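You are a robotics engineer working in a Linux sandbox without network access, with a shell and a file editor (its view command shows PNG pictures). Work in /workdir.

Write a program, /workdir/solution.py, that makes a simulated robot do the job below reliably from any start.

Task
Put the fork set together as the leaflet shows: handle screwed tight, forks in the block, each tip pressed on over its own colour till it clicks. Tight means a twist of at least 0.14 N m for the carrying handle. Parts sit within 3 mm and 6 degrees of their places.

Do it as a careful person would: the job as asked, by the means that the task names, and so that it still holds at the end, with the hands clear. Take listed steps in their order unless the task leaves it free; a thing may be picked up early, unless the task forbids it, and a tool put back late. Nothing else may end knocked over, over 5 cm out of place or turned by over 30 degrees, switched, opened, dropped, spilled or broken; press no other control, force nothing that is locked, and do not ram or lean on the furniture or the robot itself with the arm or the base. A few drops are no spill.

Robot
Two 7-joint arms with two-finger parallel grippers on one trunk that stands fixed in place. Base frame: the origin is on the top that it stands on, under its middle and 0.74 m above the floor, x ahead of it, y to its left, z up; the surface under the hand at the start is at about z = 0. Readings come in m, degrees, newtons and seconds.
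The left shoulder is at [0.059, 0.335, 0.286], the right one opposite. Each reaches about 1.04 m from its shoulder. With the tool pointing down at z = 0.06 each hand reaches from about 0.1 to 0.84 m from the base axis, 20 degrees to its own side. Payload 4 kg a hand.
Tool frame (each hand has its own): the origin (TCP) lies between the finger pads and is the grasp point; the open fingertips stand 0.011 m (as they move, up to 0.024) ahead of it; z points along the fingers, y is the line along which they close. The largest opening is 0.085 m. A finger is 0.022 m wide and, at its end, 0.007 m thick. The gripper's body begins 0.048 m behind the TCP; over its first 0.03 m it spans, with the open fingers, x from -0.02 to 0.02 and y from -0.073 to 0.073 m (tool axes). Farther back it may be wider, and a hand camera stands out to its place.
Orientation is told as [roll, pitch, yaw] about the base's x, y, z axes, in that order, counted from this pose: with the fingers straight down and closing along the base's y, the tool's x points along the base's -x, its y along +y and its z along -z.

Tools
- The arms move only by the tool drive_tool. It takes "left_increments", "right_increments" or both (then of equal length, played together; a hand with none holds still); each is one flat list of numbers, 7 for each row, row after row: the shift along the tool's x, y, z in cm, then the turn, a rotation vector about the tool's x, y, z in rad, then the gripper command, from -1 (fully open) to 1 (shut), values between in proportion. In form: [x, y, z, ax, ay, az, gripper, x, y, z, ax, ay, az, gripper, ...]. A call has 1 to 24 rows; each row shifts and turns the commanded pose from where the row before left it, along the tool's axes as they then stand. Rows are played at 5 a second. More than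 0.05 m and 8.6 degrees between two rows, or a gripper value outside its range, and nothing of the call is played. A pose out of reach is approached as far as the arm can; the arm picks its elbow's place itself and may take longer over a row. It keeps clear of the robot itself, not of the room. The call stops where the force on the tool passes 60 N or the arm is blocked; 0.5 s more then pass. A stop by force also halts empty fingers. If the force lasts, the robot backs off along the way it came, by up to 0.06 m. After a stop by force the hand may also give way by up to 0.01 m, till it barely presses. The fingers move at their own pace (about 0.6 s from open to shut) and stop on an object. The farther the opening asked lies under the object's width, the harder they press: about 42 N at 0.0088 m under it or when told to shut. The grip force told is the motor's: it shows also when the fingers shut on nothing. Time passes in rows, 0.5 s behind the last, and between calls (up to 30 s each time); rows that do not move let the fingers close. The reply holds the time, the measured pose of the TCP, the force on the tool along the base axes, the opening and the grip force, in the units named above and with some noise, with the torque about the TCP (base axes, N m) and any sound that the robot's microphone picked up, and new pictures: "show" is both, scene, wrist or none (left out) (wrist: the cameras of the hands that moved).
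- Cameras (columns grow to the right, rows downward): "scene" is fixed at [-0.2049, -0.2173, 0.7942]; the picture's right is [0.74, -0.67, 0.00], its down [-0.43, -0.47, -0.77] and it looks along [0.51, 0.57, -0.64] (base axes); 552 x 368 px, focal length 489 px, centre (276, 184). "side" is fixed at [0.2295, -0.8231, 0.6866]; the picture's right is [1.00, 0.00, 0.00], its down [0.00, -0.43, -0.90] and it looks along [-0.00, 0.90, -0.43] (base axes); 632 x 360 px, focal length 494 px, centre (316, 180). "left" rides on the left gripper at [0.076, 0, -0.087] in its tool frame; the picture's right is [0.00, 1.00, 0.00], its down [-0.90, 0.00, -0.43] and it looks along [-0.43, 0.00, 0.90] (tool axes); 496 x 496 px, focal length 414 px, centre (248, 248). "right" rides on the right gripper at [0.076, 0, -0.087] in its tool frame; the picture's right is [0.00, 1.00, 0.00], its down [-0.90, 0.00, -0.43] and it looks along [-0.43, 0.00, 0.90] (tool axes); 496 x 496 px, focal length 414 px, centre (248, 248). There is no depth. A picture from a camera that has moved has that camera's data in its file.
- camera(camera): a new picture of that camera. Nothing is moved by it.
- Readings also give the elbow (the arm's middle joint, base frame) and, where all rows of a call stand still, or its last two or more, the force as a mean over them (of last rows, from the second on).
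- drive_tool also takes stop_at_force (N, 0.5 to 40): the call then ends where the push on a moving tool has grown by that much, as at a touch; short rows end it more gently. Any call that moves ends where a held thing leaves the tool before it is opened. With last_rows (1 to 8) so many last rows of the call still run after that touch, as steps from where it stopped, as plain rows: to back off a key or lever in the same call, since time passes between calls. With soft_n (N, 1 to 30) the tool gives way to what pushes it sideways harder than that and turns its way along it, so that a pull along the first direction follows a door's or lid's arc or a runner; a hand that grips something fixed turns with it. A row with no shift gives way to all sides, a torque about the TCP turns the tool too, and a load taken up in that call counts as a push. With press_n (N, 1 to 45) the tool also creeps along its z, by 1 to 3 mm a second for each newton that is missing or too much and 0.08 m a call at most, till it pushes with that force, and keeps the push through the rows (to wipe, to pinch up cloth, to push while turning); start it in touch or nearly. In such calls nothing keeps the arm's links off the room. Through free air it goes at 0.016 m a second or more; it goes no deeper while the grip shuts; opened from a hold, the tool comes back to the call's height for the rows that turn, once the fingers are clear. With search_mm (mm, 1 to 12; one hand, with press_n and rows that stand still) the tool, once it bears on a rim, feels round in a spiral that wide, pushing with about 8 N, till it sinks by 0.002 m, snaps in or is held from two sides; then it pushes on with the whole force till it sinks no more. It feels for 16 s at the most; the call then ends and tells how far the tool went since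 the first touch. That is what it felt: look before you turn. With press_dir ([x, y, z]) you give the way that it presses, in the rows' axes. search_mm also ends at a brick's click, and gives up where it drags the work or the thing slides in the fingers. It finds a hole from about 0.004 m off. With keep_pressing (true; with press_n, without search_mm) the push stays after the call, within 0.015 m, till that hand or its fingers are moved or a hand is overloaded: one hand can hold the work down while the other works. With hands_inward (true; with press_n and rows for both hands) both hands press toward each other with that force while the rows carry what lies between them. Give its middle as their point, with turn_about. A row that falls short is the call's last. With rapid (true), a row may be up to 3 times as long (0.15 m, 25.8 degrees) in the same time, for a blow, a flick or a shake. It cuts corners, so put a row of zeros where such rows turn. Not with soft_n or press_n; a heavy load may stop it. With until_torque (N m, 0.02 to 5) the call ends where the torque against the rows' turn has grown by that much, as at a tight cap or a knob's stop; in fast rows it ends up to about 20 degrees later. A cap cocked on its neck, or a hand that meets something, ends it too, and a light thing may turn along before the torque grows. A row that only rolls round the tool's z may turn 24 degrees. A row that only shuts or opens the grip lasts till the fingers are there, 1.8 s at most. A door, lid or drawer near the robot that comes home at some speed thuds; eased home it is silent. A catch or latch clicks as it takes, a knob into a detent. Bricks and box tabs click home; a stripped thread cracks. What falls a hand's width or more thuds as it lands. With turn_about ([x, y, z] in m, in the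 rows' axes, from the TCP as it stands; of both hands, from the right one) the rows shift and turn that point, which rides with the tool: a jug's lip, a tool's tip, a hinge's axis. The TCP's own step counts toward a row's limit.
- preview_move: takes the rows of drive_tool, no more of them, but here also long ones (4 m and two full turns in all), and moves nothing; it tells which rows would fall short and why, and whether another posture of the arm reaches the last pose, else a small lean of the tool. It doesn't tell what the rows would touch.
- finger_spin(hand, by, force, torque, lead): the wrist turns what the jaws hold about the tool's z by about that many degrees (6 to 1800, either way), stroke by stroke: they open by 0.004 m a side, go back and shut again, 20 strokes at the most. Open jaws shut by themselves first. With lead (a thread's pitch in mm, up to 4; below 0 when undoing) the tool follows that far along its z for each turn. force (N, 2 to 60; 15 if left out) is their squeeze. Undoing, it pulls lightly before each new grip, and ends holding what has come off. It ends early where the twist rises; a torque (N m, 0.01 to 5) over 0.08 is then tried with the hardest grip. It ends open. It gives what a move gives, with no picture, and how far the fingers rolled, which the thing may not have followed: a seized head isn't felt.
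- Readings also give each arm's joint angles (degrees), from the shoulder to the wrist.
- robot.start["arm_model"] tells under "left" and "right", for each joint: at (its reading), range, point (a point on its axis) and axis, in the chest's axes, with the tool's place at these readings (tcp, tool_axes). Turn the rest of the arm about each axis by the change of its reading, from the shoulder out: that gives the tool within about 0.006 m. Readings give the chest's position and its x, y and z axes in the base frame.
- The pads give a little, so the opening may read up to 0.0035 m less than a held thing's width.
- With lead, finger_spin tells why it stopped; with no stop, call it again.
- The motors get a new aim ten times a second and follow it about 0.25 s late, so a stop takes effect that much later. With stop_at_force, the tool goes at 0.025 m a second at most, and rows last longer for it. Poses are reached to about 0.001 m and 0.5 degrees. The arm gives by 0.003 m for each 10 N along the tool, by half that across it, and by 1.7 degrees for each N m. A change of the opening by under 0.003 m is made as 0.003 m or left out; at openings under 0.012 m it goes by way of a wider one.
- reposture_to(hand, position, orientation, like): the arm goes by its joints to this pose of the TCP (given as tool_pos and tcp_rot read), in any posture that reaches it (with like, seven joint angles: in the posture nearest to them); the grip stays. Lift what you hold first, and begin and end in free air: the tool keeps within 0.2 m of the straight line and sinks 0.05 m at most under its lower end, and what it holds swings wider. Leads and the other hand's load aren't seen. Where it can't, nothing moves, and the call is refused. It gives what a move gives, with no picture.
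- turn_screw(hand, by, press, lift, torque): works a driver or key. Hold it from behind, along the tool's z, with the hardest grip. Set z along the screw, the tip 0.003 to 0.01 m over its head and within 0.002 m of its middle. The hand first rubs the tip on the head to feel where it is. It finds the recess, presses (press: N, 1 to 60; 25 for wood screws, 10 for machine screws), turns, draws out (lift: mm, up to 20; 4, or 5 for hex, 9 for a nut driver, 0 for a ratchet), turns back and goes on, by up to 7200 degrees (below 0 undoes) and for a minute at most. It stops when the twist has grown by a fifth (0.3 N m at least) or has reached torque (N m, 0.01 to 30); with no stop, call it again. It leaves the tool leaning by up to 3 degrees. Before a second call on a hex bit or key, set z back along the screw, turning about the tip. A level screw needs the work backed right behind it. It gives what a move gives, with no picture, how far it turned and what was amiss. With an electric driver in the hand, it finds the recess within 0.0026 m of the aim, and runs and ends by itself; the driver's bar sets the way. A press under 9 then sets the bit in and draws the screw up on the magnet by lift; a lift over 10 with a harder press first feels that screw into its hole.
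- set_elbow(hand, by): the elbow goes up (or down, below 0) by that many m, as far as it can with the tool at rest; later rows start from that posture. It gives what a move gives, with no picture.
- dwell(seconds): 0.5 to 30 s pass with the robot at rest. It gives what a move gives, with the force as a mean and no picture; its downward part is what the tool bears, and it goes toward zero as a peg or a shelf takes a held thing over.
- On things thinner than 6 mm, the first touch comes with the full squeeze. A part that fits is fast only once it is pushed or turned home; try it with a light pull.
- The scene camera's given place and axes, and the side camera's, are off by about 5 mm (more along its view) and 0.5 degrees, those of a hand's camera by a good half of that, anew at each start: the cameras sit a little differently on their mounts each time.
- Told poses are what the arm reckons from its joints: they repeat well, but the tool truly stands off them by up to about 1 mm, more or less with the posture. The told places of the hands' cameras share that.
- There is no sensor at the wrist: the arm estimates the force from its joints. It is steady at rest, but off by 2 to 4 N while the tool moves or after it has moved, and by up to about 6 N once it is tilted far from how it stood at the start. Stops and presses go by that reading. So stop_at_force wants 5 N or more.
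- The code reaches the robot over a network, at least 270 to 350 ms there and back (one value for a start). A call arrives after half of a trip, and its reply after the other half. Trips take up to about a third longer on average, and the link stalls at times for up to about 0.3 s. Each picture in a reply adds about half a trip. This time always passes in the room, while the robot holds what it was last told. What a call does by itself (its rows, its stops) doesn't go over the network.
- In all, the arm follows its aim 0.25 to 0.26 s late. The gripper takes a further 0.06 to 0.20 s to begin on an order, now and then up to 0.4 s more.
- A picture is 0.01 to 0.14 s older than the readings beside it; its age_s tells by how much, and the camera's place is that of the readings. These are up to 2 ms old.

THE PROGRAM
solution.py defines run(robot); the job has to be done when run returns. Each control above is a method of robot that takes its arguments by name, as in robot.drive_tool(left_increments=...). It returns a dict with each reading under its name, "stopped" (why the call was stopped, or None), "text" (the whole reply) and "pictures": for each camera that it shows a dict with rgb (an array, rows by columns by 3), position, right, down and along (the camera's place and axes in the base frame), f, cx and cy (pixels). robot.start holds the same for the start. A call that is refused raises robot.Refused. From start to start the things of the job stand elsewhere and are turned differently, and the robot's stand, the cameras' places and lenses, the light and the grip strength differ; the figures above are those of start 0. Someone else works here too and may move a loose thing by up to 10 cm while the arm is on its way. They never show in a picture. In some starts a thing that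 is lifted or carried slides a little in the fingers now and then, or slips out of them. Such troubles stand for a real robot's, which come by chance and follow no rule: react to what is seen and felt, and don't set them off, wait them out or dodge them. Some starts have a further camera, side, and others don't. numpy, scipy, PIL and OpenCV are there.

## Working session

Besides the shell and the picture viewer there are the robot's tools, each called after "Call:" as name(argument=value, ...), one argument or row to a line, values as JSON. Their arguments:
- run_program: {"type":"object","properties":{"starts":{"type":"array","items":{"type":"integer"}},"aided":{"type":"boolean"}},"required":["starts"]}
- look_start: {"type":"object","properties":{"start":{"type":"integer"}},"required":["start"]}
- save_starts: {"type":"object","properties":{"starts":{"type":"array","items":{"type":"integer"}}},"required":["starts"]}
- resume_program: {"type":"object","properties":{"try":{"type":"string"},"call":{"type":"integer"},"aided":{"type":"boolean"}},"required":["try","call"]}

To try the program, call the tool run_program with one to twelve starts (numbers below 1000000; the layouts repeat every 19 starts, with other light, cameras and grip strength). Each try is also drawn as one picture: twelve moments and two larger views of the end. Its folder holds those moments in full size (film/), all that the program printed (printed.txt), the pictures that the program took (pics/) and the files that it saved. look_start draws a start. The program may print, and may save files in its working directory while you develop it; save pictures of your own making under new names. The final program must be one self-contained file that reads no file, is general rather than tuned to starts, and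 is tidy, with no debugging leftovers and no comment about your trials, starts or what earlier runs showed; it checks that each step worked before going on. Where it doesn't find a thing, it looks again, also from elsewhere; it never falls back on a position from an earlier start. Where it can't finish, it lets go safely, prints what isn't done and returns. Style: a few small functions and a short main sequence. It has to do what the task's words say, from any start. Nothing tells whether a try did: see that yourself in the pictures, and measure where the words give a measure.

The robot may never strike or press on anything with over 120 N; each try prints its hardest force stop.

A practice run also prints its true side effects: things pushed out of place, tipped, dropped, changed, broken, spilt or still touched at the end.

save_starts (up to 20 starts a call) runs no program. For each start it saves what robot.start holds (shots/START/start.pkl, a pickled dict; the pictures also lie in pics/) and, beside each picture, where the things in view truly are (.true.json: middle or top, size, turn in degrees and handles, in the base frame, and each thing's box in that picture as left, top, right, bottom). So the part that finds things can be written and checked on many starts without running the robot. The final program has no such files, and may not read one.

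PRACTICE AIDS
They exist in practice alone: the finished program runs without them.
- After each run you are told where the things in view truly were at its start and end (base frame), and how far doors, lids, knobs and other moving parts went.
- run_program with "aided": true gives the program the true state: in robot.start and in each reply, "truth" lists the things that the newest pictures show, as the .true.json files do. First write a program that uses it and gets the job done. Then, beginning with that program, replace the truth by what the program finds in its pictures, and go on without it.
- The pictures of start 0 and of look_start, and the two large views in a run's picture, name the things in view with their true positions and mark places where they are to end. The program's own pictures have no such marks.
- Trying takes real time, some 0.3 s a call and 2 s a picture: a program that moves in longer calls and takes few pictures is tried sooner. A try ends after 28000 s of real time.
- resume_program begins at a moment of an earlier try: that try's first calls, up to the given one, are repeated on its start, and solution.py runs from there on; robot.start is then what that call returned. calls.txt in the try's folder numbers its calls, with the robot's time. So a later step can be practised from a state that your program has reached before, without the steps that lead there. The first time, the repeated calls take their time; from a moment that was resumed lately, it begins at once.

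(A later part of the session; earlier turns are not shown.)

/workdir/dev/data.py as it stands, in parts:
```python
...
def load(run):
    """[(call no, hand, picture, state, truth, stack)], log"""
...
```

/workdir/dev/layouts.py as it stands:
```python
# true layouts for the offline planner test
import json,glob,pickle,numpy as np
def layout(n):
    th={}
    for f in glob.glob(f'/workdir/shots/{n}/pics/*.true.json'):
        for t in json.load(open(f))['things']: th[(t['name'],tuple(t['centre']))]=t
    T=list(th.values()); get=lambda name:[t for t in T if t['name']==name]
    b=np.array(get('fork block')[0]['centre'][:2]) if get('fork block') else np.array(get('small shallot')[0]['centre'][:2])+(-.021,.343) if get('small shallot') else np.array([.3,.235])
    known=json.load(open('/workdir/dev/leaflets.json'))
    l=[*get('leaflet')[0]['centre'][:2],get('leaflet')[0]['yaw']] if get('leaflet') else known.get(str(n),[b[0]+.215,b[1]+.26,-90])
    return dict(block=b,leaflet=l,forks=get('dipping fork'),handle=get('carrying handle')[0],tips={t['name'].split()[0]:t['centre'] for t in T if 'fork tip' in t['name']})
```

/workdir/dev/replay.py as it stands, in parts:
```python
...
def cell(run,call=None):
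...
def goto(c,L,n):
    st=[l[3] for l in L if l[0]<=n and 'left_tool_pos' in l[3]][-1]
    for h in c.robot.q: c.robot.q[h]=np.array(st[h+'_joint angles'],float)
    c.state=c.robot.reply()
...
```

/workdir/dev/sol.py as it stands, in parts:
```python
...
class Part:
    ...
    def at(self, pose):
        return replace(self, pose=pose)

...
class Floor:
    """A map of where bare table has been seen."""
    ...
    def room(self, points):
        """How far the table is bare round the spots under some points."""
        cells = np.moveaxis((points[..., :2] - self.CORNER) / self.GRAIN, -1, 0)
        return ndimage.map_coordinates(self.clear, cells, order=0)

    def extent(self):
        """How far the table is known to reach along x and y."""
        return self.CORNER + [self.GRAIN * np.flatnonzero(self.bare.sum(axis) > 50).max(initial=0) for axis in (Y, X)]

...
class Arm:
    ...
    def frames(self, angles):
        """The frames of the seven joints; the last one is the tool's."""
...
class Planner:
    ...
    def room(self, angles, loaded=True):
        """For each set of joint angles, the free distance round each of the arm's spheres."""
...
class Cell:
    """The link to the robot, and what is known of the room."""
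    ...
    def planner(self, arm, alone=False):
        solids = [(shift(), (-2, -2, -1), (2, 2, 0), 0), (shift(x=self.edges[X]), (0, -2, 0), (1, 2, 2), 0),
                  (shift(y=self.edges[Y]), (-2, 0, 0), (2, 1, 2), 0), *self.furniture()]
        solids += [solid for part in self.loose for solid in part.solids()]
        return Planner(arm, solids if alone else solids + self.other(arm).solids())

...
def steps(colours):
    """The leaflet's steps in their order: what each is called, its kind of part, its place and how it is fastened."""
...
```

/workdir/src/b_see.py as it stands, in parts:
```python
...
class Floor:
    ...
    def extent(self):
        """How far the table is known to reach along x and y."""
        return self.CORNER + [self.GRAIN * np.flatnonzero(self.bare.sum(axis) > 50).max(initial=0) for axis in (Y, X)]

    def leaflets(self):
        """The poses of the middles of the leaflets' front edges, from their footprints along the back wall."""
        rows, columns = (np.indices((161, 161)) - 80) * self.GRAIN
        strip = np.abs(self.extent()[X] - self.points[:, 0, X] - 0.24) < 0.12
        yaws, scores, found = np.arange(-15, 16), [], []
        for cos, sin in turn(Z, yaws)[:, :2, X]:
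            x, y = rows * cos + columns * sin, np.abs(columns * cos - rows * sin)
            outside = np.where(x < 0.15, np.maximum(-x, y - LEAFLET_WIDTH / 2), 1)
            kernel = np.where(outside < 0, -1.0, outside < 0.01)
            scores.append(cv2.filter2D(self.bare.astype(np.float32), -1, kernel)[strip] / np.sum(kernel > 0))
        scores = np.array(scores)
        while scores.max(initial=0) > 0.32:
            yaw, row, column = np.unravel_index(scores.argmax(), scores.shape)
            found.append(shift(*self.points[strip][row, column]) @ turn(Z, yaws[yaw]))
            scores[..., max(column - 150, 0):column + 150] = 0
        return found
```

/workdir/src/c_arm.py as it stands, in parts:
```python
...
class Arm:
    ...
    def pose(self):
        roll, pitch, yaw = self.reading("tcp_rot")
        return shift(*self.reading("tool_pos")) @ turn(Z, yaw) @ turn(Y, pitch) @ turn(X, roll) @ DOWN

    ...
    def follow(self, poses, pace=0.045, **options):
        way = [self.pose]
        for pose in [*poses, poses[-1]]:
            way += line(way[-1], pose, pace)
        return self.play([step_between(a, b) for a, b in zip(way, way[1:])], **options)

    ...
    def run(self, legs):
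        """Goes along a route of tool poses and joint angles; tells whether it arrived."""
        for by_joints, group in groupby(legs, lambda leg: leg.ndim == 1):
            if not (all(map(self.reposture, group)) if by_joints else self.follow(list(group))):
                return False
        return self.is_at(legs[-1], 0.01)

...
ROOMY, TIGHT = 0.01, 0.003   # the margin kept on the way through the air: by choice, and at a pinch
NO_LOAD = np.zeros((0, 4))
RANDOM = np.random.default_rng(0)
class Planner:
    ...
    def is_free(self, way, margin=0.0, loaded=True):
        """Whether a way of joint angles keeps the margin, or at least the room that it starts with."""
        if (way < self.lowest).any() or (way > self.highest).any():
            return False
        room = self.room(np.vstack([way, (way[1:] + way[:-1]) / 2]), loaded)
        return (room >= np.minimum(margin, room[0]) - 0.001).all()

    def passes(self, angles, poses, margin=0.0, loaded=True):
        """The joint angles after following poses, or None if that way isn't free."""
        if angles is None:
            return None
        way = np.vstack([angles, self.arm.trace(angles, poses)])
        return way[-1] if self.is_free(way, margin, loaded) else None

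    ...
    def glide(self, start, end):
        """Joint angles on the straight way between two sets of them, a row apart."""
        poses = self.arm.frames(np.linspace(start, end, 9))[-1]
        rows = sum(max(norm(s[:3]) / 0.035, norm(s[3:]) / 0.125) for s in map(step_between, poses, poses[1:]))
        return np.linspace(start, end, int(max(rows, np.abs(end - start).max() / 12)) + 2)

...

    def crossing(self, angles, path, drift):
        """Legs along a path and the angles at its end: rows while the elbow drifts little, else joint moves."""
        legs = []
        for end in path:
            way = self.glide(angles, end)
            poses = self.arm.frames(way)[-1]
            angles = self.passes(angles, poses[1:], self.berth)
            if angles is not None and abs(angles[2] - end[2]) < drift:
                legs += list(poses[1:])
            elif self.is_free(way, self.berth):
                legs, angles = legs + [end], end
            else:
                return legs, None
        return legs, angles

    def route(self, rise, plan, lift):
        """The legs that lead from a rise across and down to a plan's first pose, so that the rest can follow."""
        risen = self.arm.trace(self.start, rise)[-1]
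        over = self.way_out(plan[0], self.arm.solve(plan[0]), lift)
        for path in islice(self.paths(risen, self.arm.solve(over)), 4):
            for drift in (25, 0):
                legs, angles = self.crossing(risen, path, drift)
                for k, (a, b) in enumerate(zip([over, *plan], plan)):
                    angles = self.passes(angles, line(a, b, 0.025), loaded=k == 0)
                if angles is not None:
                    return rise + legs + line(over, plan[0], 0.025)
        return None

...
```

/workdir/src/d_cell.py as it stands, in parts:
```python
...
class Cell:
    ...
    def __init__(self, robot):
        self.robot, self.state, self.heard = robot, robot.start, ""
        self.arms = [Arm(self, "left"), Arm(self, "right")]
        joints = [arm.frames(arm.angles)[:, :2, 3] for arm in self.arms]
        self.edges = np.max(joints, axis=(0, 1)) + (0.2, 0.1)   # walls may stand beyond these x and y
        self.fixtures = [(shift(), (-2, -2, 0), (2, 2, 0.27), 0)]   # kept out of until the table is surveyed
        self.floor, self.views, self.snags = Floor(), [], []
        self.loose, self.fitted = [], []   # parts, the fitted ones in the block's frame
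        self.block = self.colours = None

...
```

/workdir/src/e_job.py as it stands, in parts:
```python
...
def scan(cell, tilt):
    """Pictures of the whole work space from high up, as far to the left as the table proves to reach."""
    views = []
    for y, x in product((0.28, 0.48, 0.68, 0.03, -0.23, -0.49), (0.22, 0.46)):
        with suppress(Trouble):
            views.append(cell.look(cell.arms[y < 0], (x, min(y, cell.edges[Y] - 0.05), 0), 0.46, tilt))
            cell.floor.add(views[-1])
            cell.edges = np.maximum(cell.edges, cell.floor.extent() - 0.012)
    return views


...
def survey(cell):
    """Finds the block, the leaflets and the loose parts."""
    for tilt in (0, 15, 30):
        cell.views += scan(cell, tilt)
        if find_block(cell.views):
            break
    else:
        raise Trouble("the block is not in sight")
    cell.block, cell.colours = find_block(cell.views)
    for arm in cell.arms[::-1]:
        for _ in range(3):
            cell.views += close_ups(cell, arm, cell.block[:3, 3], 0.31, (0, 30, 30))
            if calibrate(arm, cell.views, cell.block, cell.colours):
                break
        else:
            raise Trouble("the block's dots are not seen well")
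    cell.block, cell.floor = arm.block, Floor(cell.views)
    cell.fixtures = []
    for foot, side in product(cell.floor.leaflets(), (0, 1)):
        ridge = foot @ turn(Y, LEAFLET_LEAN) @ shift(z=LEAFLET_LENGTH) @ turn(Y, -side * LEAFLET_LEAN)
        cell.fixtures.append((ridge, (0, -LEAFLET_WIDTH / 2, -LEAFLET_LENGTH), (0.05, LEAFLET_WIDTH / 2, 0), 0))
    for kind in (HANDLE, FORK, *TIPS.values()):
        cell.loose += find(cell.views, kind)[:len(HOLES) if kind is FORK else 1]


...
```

View /workdir/view/a.jpg

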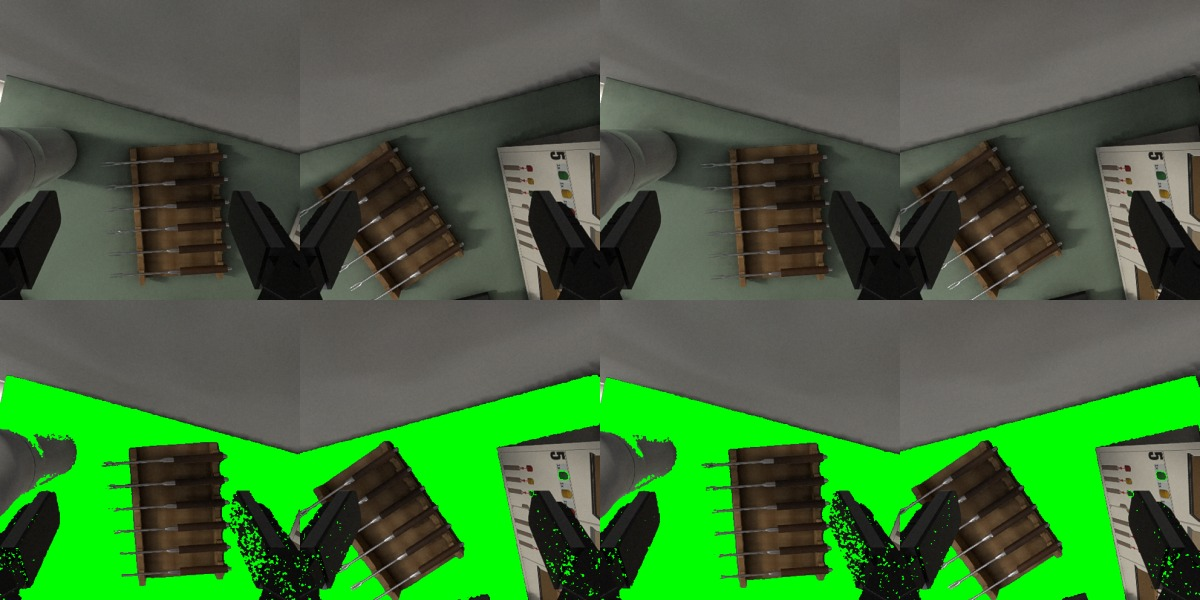

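```bash
cd /workdir; cat > /tmp/a.py <<'E'
import sys,re; sys.path[:0]=['/workdir/dev']
import sol as S, data, replay, numpy as np, cv2
from itertools import islice
c,V,L=replay.cell('024_start145',281)
c.fitted=[k.at(p) for _,k,p,_ in islice(S.steps(c.colours),5)]
a=c.arms[1]
for n in (266,274,282,299):
    replay.goto(c,L,n-1); pl=c.planner(a); q0=a.angles; like=np.array(L[n][2]['like'])*a.signs; replay.goto(c,L,n); q1=a.angles
    print(n,q0.round(),like.round(),q1.round(),L[n][3]['t']-L[n-1][3]['t'])
    for e in (like,q1):
        way=np.linspace(q0,e,15); P=a.frames(way)[-1][:,:3,3]; d=P[-1]-P[0]; d/=S.norm(d)
        print((pl.room(way).min(1)*1e3).round(),'off line',S.norm(np.cross(P-P[0],d),axis=1).max().round(3),S.norm(P-np.linspace(P[0],P[-1],15),axis=1).max().round(3))
    if n==282: print((P.T*1e3).round()); print(L[n][3]['text'][-420:])
f=S.Floor([v for v in V if 'survey' in v.stack])
cv2.imwrite('view/a.jpg',f.bare[::-1,::-1].astype(np.uint8)*255); print(f.extent(),f.bare.sum(0)[440:470])
E
python /tmp/a.py; ls runs/024_start145/film
```

```text
00_0s.png
01_54s.png
02_93s.png
03_178s.png
04_408s.png
05_585s.png
06_896s.png
07_1166s.png
08_1445s.png
09_1789s.png
10_2092s.png
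11_2560s.pngTraceback (most recent call last):
  File "/tmp/a.py", line 8, in <module>
    replay.goto(c,L,n-1); pl=c.planner(a); q0=a.angles; like=np.array(L[n][2]['like'])*a.signs; replay.goto(c,L,n); q1=a.angles
                                                                      ~~~~~~~^^^^^^^^
KeyError: 'like'
```

View /workdir/view/a.jpg

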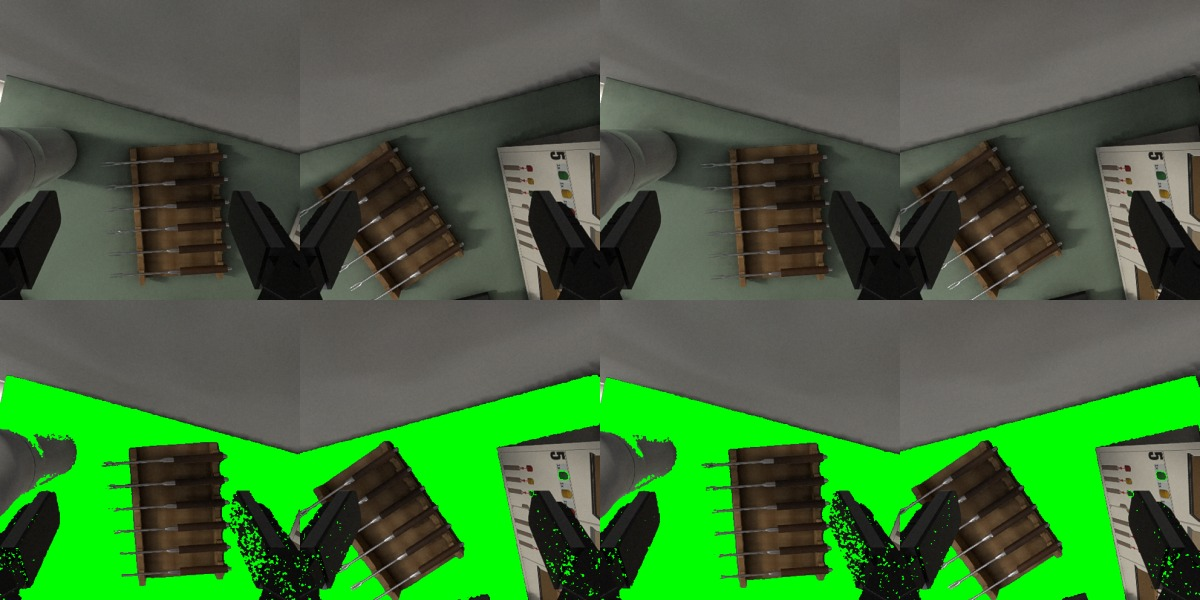

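```bash
cd /workdir; sed -i 's/^a=c.arms\[1\]/a=c.arms[1]; M={l[0]:l for l in L}/; s/L\[n\]/M[n]/g; s/L\[n-1\]/M[n-1]/g' /tmp/a.py; python /tmp/a.py
```

```text
266 [ 29.  -4.  16.  83.  -5.  69. -81.] [ 60.   4.  -9.  85. -13.  58. -79.] [ 56.   4.  -5.  85. -13.  58. -78.] 2.3999999999999773
[33. 36. 39. 42. 45. 47. 50. 52. 54. 56. 57. 59. 60. 61. 62.] off line 0.006 0.006
[33. 36. 39. 42. 45. 47. 50. 52. 54. 56. 58. 60. 61. 63. 64.] off line 0.005 0.005
274 [ 49.  46. -10.  62.  34.  77. -22.] [ 67.  25.   0.  94.  -7.  46. 134.] [ 68.  25.  -1.  95.  -6.  45. 133.] 8.799999999999955
[36. 36. 21. 10. 11. 11. 25. 40. 41. 33. 34. 42. 47. 48. 50.] off line 0.014 0.014
[36. 36. 21. 10. 11. 12. 25. 40. 41. 34. 34. 42. 47. 48. 50.] off line 0.014 0.014
282 [ 90.  24.  11. 103. -59.  56.  71.] [-45.  -1.   0.  91.   0.  90.  45.] [-33.  -1. -11.  91.  -0.  90.  45.] 6.899999999999977
[40. 53. 46. 17. 29. 42. 62. 63. 64. 65. 66. 67. 67. 58. 46.] off line 0.236 0.259
[40. 53. 48. 19. 29. 42. 62. 63. 64. 65. 66. 67. 67. 59. 47.] off line 0.235 0.257
[[ 198.  283.  354.  409.  448.  471.  480.  476.  462.  440.  413.  382.  350.  316.  283.]
 [ 180.  134.   75.    7.  -67. -141. -213. -281. -343. -397. -442. -480. -511. -535. -554.]
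 [ 256.  269.  280.  290.  299.  308.  316.  324.  332.  340.  349.  359.  370.  381.  395.]]
_tcp_rot: [0.1, 0.1, 89.8]
right_wrist_force: [-0.6, 0.0, 0.8]
right_torque: [-0.05, -0.07, 0.16]
right_finger_gap: 0.0853
right_gripper_force: 0.1
right_joint angles: [-33.6, -0.1, 11.6, 90.5, 0.1, 89.6, -45.0]
right_elbow: [0.0571, -0.335, 0.707]
chest position: [-0.0001, -0.0001, 0.2857]
chest axes: [[1.0, 0.0, 0.0], [0.0, 1.0, 0.0], [0.0, 0.0, 1.0]]
hardest press of base, trunk or arm so far: 64 N
stops so far: 2
299 [-33.  -1. -11.  91.   0.  90.  45.] [52. 57.  0. 54. 34. 65. 16.] [51. 57.  1. 54. 33. 65. 17.] 4.899999999999977
[45. 67. 66. 64. 60. 56. 51. 47. 43. 40. 37. 36. 35. 35. 29.] off line 0.258 0.266
[45. 67. 66. 63. 60. 56. 51. 47. 43. 40. 37. 36. 35. 35. 28.] off line 0.259 0.267
[0.743 0.444] [257 262 266 266 265 265 265 265 253   0   0   0   0   0   0   0   0   0   0   0   0   0   0   0   0   0   0   0   0   0]
```

View /workdir/view/a.jpg

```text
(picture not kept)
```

```bash
cd /workdir; cat > dev/t_repost2.py <<'E'
import sys,glob,pickle; sys.path[:0]=['/workdir/dev']
import sol as S, numpy as np, cv2
np.set_printoptions(precision=2,suppress=True,linewidth=200)
rows=[]
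for f in sorted(sum([glob.glob(f'runs/{r}_*/log.pkl') for r in sys.argv[1:]],[])):
    L=pickle.load(open(f,'rb'))
    class R: start=L[0][3]
    c=S.Cell(R); prev=L[0][3]
    for n,name,k,r,stack in L:
        if name=='reposture_to':
            a=c.arms[k['hand']=='right']; h=k['hand']
            q0,q1=(np.array(x[h+'_joint angles'])*a.signs for x in (prev,r)); P=a.frames(np.linspace(q0,q1,21))[-1][:,:3,3]; d=P[-1]-P[0]; d/=S.norm(d)
            rows.append((r['t']-prev['t'],np.abs(q1-q0).max(),S.norm(np.diff(P,axis=0),axis=1).sum(),S.norm(np.cross(P-P[0],d),axis=1).max(),min(P[0,2],P[-1,2])-P[:,2].min(),.005<prev[h+'_finger_gap']<.02,f.split('/')[1],n,q0.round(),q1.round()))
        if 'left_tool_pos' in r: prev=r
A=np.array([r[:6] for r in rows],float); pickle.dump(rows,open('/tmp/rep.pkl','wb'))
im=np.full((600,1000,3),255,np.uint8)
for t,dq,ln,off,sink,held in A: cv2.circle(im,(int(dq*3),600-int(t*28)),2+(off>.2),(0,0,255) if off>.2 else (0,160,0) if sink>.05 else (255,0,0) if held else (0,0,0),-1)
cv2.imwrite('view/a.jpg',im)
k=np.polyfit(A[:,1],A[:,0],1); res=A[:,0]-np.polyval(k,A[:,1]); print(len(A),k,np.percentile(res,[1,10,50,90,99]),(A[:,3]>.2).sum(),(A[:,4]>.05).sum(),A[:,4].max())
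for i in np.argsort(-res)[:12]: print(res[i].round(1),A[i],*rows[i][6:])
print(res[A[:,3]>.2].round(1))
E
python dev/t_repost2.py 016 017 018 019 020 021 024
```

```text
2243 [0.05 1.17] [-0.66 -0.49 -0.04  0.5   1.23] 147 2 0.05451969906137569
29.9 [34.3  66.    0.12  0.01  0.    0.  ] 018_start3 132 [ 56.  26.  18.  74. -41.  66. 115.] [48. 31.  1. 66. -0. 83. 49.]
2.4 [  9.2  114.6    0.35   0.03   0.     1.  ] 021_start136 81 [-75.  39.  -8. 106.  21.  53.  22.] [-13.  44.  -3.  91. -64.  85. 136.]
2.4 [  8.5  101.4    0.33   0.03   0.     1.  ] 018_start3 67 [-88.  38.  11. 107.   8.  51.  35.] [-12.  44.  -4.  91. -64.  84. 136.]
2.0 [ 7.5  89.2   1.11  0.27  0.    0.  ] 020_start49 497 [57. 44. 10. 55.  5. 59. 52.] [-32.  -0. -14.  90.   0.  90.  45.]
1.8 [  8.6  115.     1.05   0.27   0.     0.  ] 021_start132 560 [-36.  -0.  -9.  90.   0.  90. -45.] [  79.   31.    3.   71.  -19.   59. -136.]
1.8 [  8.   103.7    0.37   0.07   0.     1.  ] 021_start129 145 [  28.   49.    4.   79.   10.   68. -148.] [ 67.  21.   1. 108. -57.  97. -44.]
1.7 [  7.9  102.7    0.38   0.08   0.     1.  ] 024_start140 113 [  27.   32.    4.  109.   14.   54. -145.] [ 59.  19.  -0. 112. -56.  97. -42.]
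1.7 [ 10.4  155.4    0.34   0.03   0.     1.  ] 024_start145 423 [-25.  26.  15. 108.  23.  63.  52.] [ -11.   24.    2.   73.   57.   99. -104.]
1.6 [  7.9  106.     0.36   0.06   0.     1.  ] 024_start140 149 [35. 41. -8. 96. 26. 70. 26.] [ 56.  22.  -2.  95. -46. 102. 132.]
1.5 [  9.1  130.9    0.35   0.03   0.     1.  ] 021_start131 238 [-3. 41. -0. 96. -5. 73. -7.] [ -1.  28.  -3.  86. -50.  98. 124.]
1.5 [  8.3  115.7    0.33   0.03   0.     1.  ] 024_start154 130 [24. 44.  8. 89.  7. 74. 22.] [ 54.  18.  -2. 101. -41. 105. 138.]
1.5 [ 6.5  79.2   0.37  0.05  0.    1.  ] 020_start40 85 [  47.   67.    3.   37.    3.   84. -145.] [ 59.  42.   0.  73. -67.  87. -66.]
[ 0.1 -0.1  0.  -0.3  0.1  0.8  0.3  0.2 -0.   0.  -0.6 -0.  -0.4 -0.1  0.1  0.4  0.3 -0.1  0.  -0.1 -0.2  0.1 -0.  -0.3 -0.2 -0.1 -0.3  0.2 -0.2  0.2  0.5 -0.3 -0.3  0.1 -0.1 -0.4 -0.1 -0.2 -0.1
  0.   0.2 -0.4  0.2 -0.3 -0.3 -0.1 -0.2 -0.2 -0.  -0.4 -0.3 -0.4 -0.  -0.3  0.1 -0.2 -0.2  0.  -0.3 -0.7 -0.1 -0.4 -0.1 -0.4 -0.   0.   0.  -0.1  0.2 -0.  -0.2  0.4 -0.5  2.   0.1 -0.6 -0.2 -0.1
  0.3 -0.1 -0.2 -0.   0.  -0.5 -0.1 -0.3 -0.2 -0.4 -0.   0.2 -0.1  0.2  0.5  0.1  0.4 -0.2  0.1 -0.3  0.6  0.6 -0.1  0.2  0.5  0.1 -0.1 -0.4  1.8  0.3 -0.3 -0.1 -0.2 -0.4 -0.2  0.6  0.1 -0.2 -0.2
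 -0.3 -0.1 -0.2 -0.6 -0.4 -0.3  0.4 -0.4 -0.3  0.9 -0.1 -0.   0.7  0.2 -0.3 -0.4  0.  -0.3 -0.4 -0.1  0.2  0.5 -0.1 -0.  -0.3 -0.3  0.1 -0.3 -0.2 -0. ]
```

View /workdir/view/a.jpg

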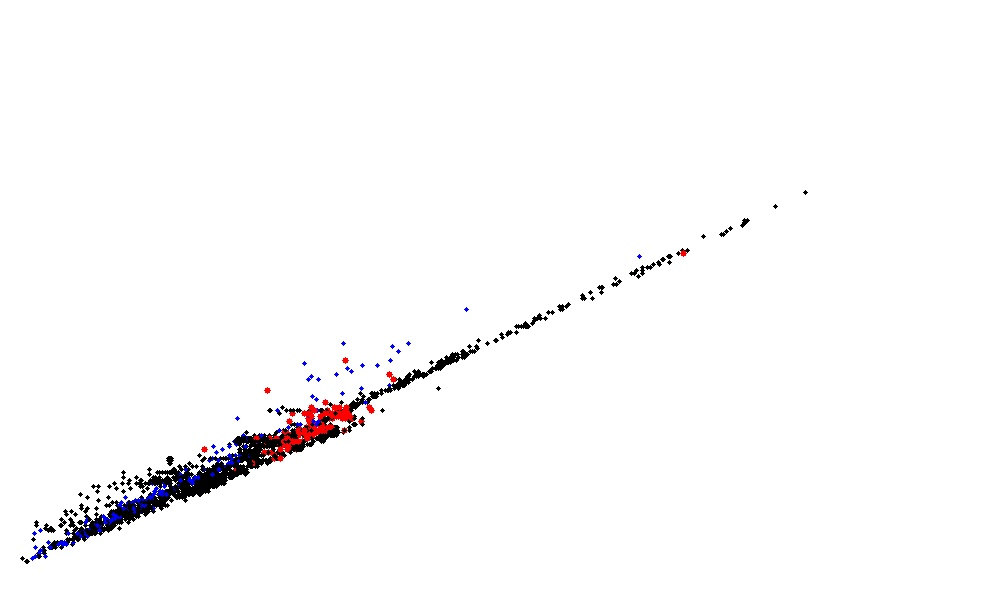

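```bash
cd /workdir; cat > dev/ed.py <<'E'
def edit(p,*pairs):
    p='/workdir/src/'+p; s=open(p).read()
    for a,b in pairs:
        assert s.count(a)==1,(s.count(a),a); s=s.replace(a,b)
    open(p,'w').write(s)
def swap(p,start,end,new):
    p='/workdir/src/'+p; s=open(p).read(); a=s.index(start); b=s.index(end,a+1); open(p,'w').write(s[:a]+new+s[b:])
E
python - <<'E'
import sys; sys.path[:0]=['dev']
from ed import *
swap('c_arm.py','    def crossing(','    def route(','''    def crossing(self, angles, path, last_drift):
        """Short legs along a path and the angles at its end: rows while the elbow drifts little, else joint moves."""
        legs, stops = [], [angles]
        for end in path:
            stops += list(np.linspace(stops[-1], end, int(np.abs(end - stops[-1]).max() / 45) + 2)[1:])
        for stop in stops[1:]:
            way = self.glide(angles, stop)
            poses = self.arm.frames(way)[-1, 1:]
            angles = self.passes(angles, poses, self.berth)
            if angles is not None and abs(angles[2] - stop[2]) < (last_drift if stop is stops[-1] else DRIFT):
                legs += list(poses)
            elif self.is_free(way, self.berth):
                legs, angles = legs + [stop], stop
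            else:
                return legs, None
        return legs, angles

''')
edit('c_arm.py',("for drift in (25, 0):","for drift in (DRIFT, 0):"),("NO_LOAD =","DRIFT = 22                   # how far the upper arm may roll out of its plain posture\nNO_LOAD ="),
("self.follow(list(group))","self.follow(list(group), 0.02 if self.held else 0.045)"))
edit('d_cell.py',('''        joints = [arm.frames(arm.angles)[:, :2, 3] for arm in self.arms]
        self.edges = np.max(joints, axis=(0, 1)) + (0.2, 0.1)   # walls may stand beyond these x and y
''','''        reach = [(arm.pose[X, 3] + 0.2, arm.shoulder[Y] + 0.1) for arm in self.arms]
        self.edges = np.max(reach, axis=0)   # walls may stand beyond these x and y
'''))
edit('b_see.py',('''        """How far the table is known to reach along x and y."""
        return self.CORNER + [self.GRAIN * np.flatnonzero(self.bare.sum(axis) > 50).max(initial=0) for axis in (Y, X)]''','''        """How far the table is sure to reach along x and y."""
        last = np.array([np.flatnonzero(self.bare.sum(axis) > 50).max(initial=0) for axis in (Y, X)])
        return self.CORNER + self.GRAIN * last - 0.012'''),("self.points[:, 0, X] - 0.24)","self.points[:, 0, X] - 0.23)"))
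edit('e_job.py',("cell.floor.extent() - 0.012)","cell.floor.extent())"),("    cell.fixtures = []\n","    cell.edges, cell.fixtures = cell.floor.extent(), []\n"))
E
dev/build.sh; cat dev/stuck.py | head -30; python - <<'E'
import sys,pickle; sys.path[:0]=['dev']
from layouts import layout
import numpy as np
for n in range(19):
    s=pickle.load(open(f'shots/{n}/start.pkl','rb')); b=layout(n)['block']
    print(n,round(max(s['left_tool_pos'][0],s['right_tool_pos'][0])+.2-b[0]-.34,3),round(s['left_tool_pos'][1],2),round(b[1]+.51,2),end=' | ')
E
```

```text
import sys,pickle,glob; sys.path[:0]=['/workdir/dev']
a=sys.argv[1:]; sys.argv=sys.argv[:1]
import why as W, numpy as np
P=W.P; S=P.S
run,n=a[0],int(a[1]); L=pickle.load(open(f'runs/{run}/log.pkl','rb'))
r,c=P.setup(int(run.split('start')[1])%19); st=[l[3] for l in L if l[0]<=n and 'left_tool_pos' in l[3]][-1]
for h in r.q: r.q[h]=np.array(st[h+'_joint angles'],float)
c.state=r.reply(); arm=c.arms[a[2]=='r']; pl=c.planner(arm)
print(arm.angles, (pl.room(arm.angles[None])[0][:15]*1e3), pl.room(arm.angles[None])[0][15:].min())
for k in range(3):
    try: c.park(arm); print('parked',arm.angles); break
    except S.Trouble as e: print(e)
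0 -0.038 0.46 0.8 | 1 -0.099 0.52 0.8 | 2 -0.118 0.66 0.8 | 3 -0.084 0.2 0.44 | 4 -0.166 0.27 0.55 | 5 -0.147 0.24 0.44 | 6 -0.172 0.3 0.44 | 7 -0.165 0.66 0.84 | 8 -0.17 0.55 0.84 | 9 -0.101 0.32 0.44 | 10 -0.115 0.18 0.44 | 11 -0.114 0.52 0.75 | 12 -0.17 0.24 0.44 | 13 -0.201 0.16 0.44 | 14 -0.114 0.4 0.74 | 15 -0.164 0.51 0.84 | 16 -0.088 0.21 0.44 | 17 -0.173 0.23 0.44 | 18 -0.064 0.53 0.74 | 
```

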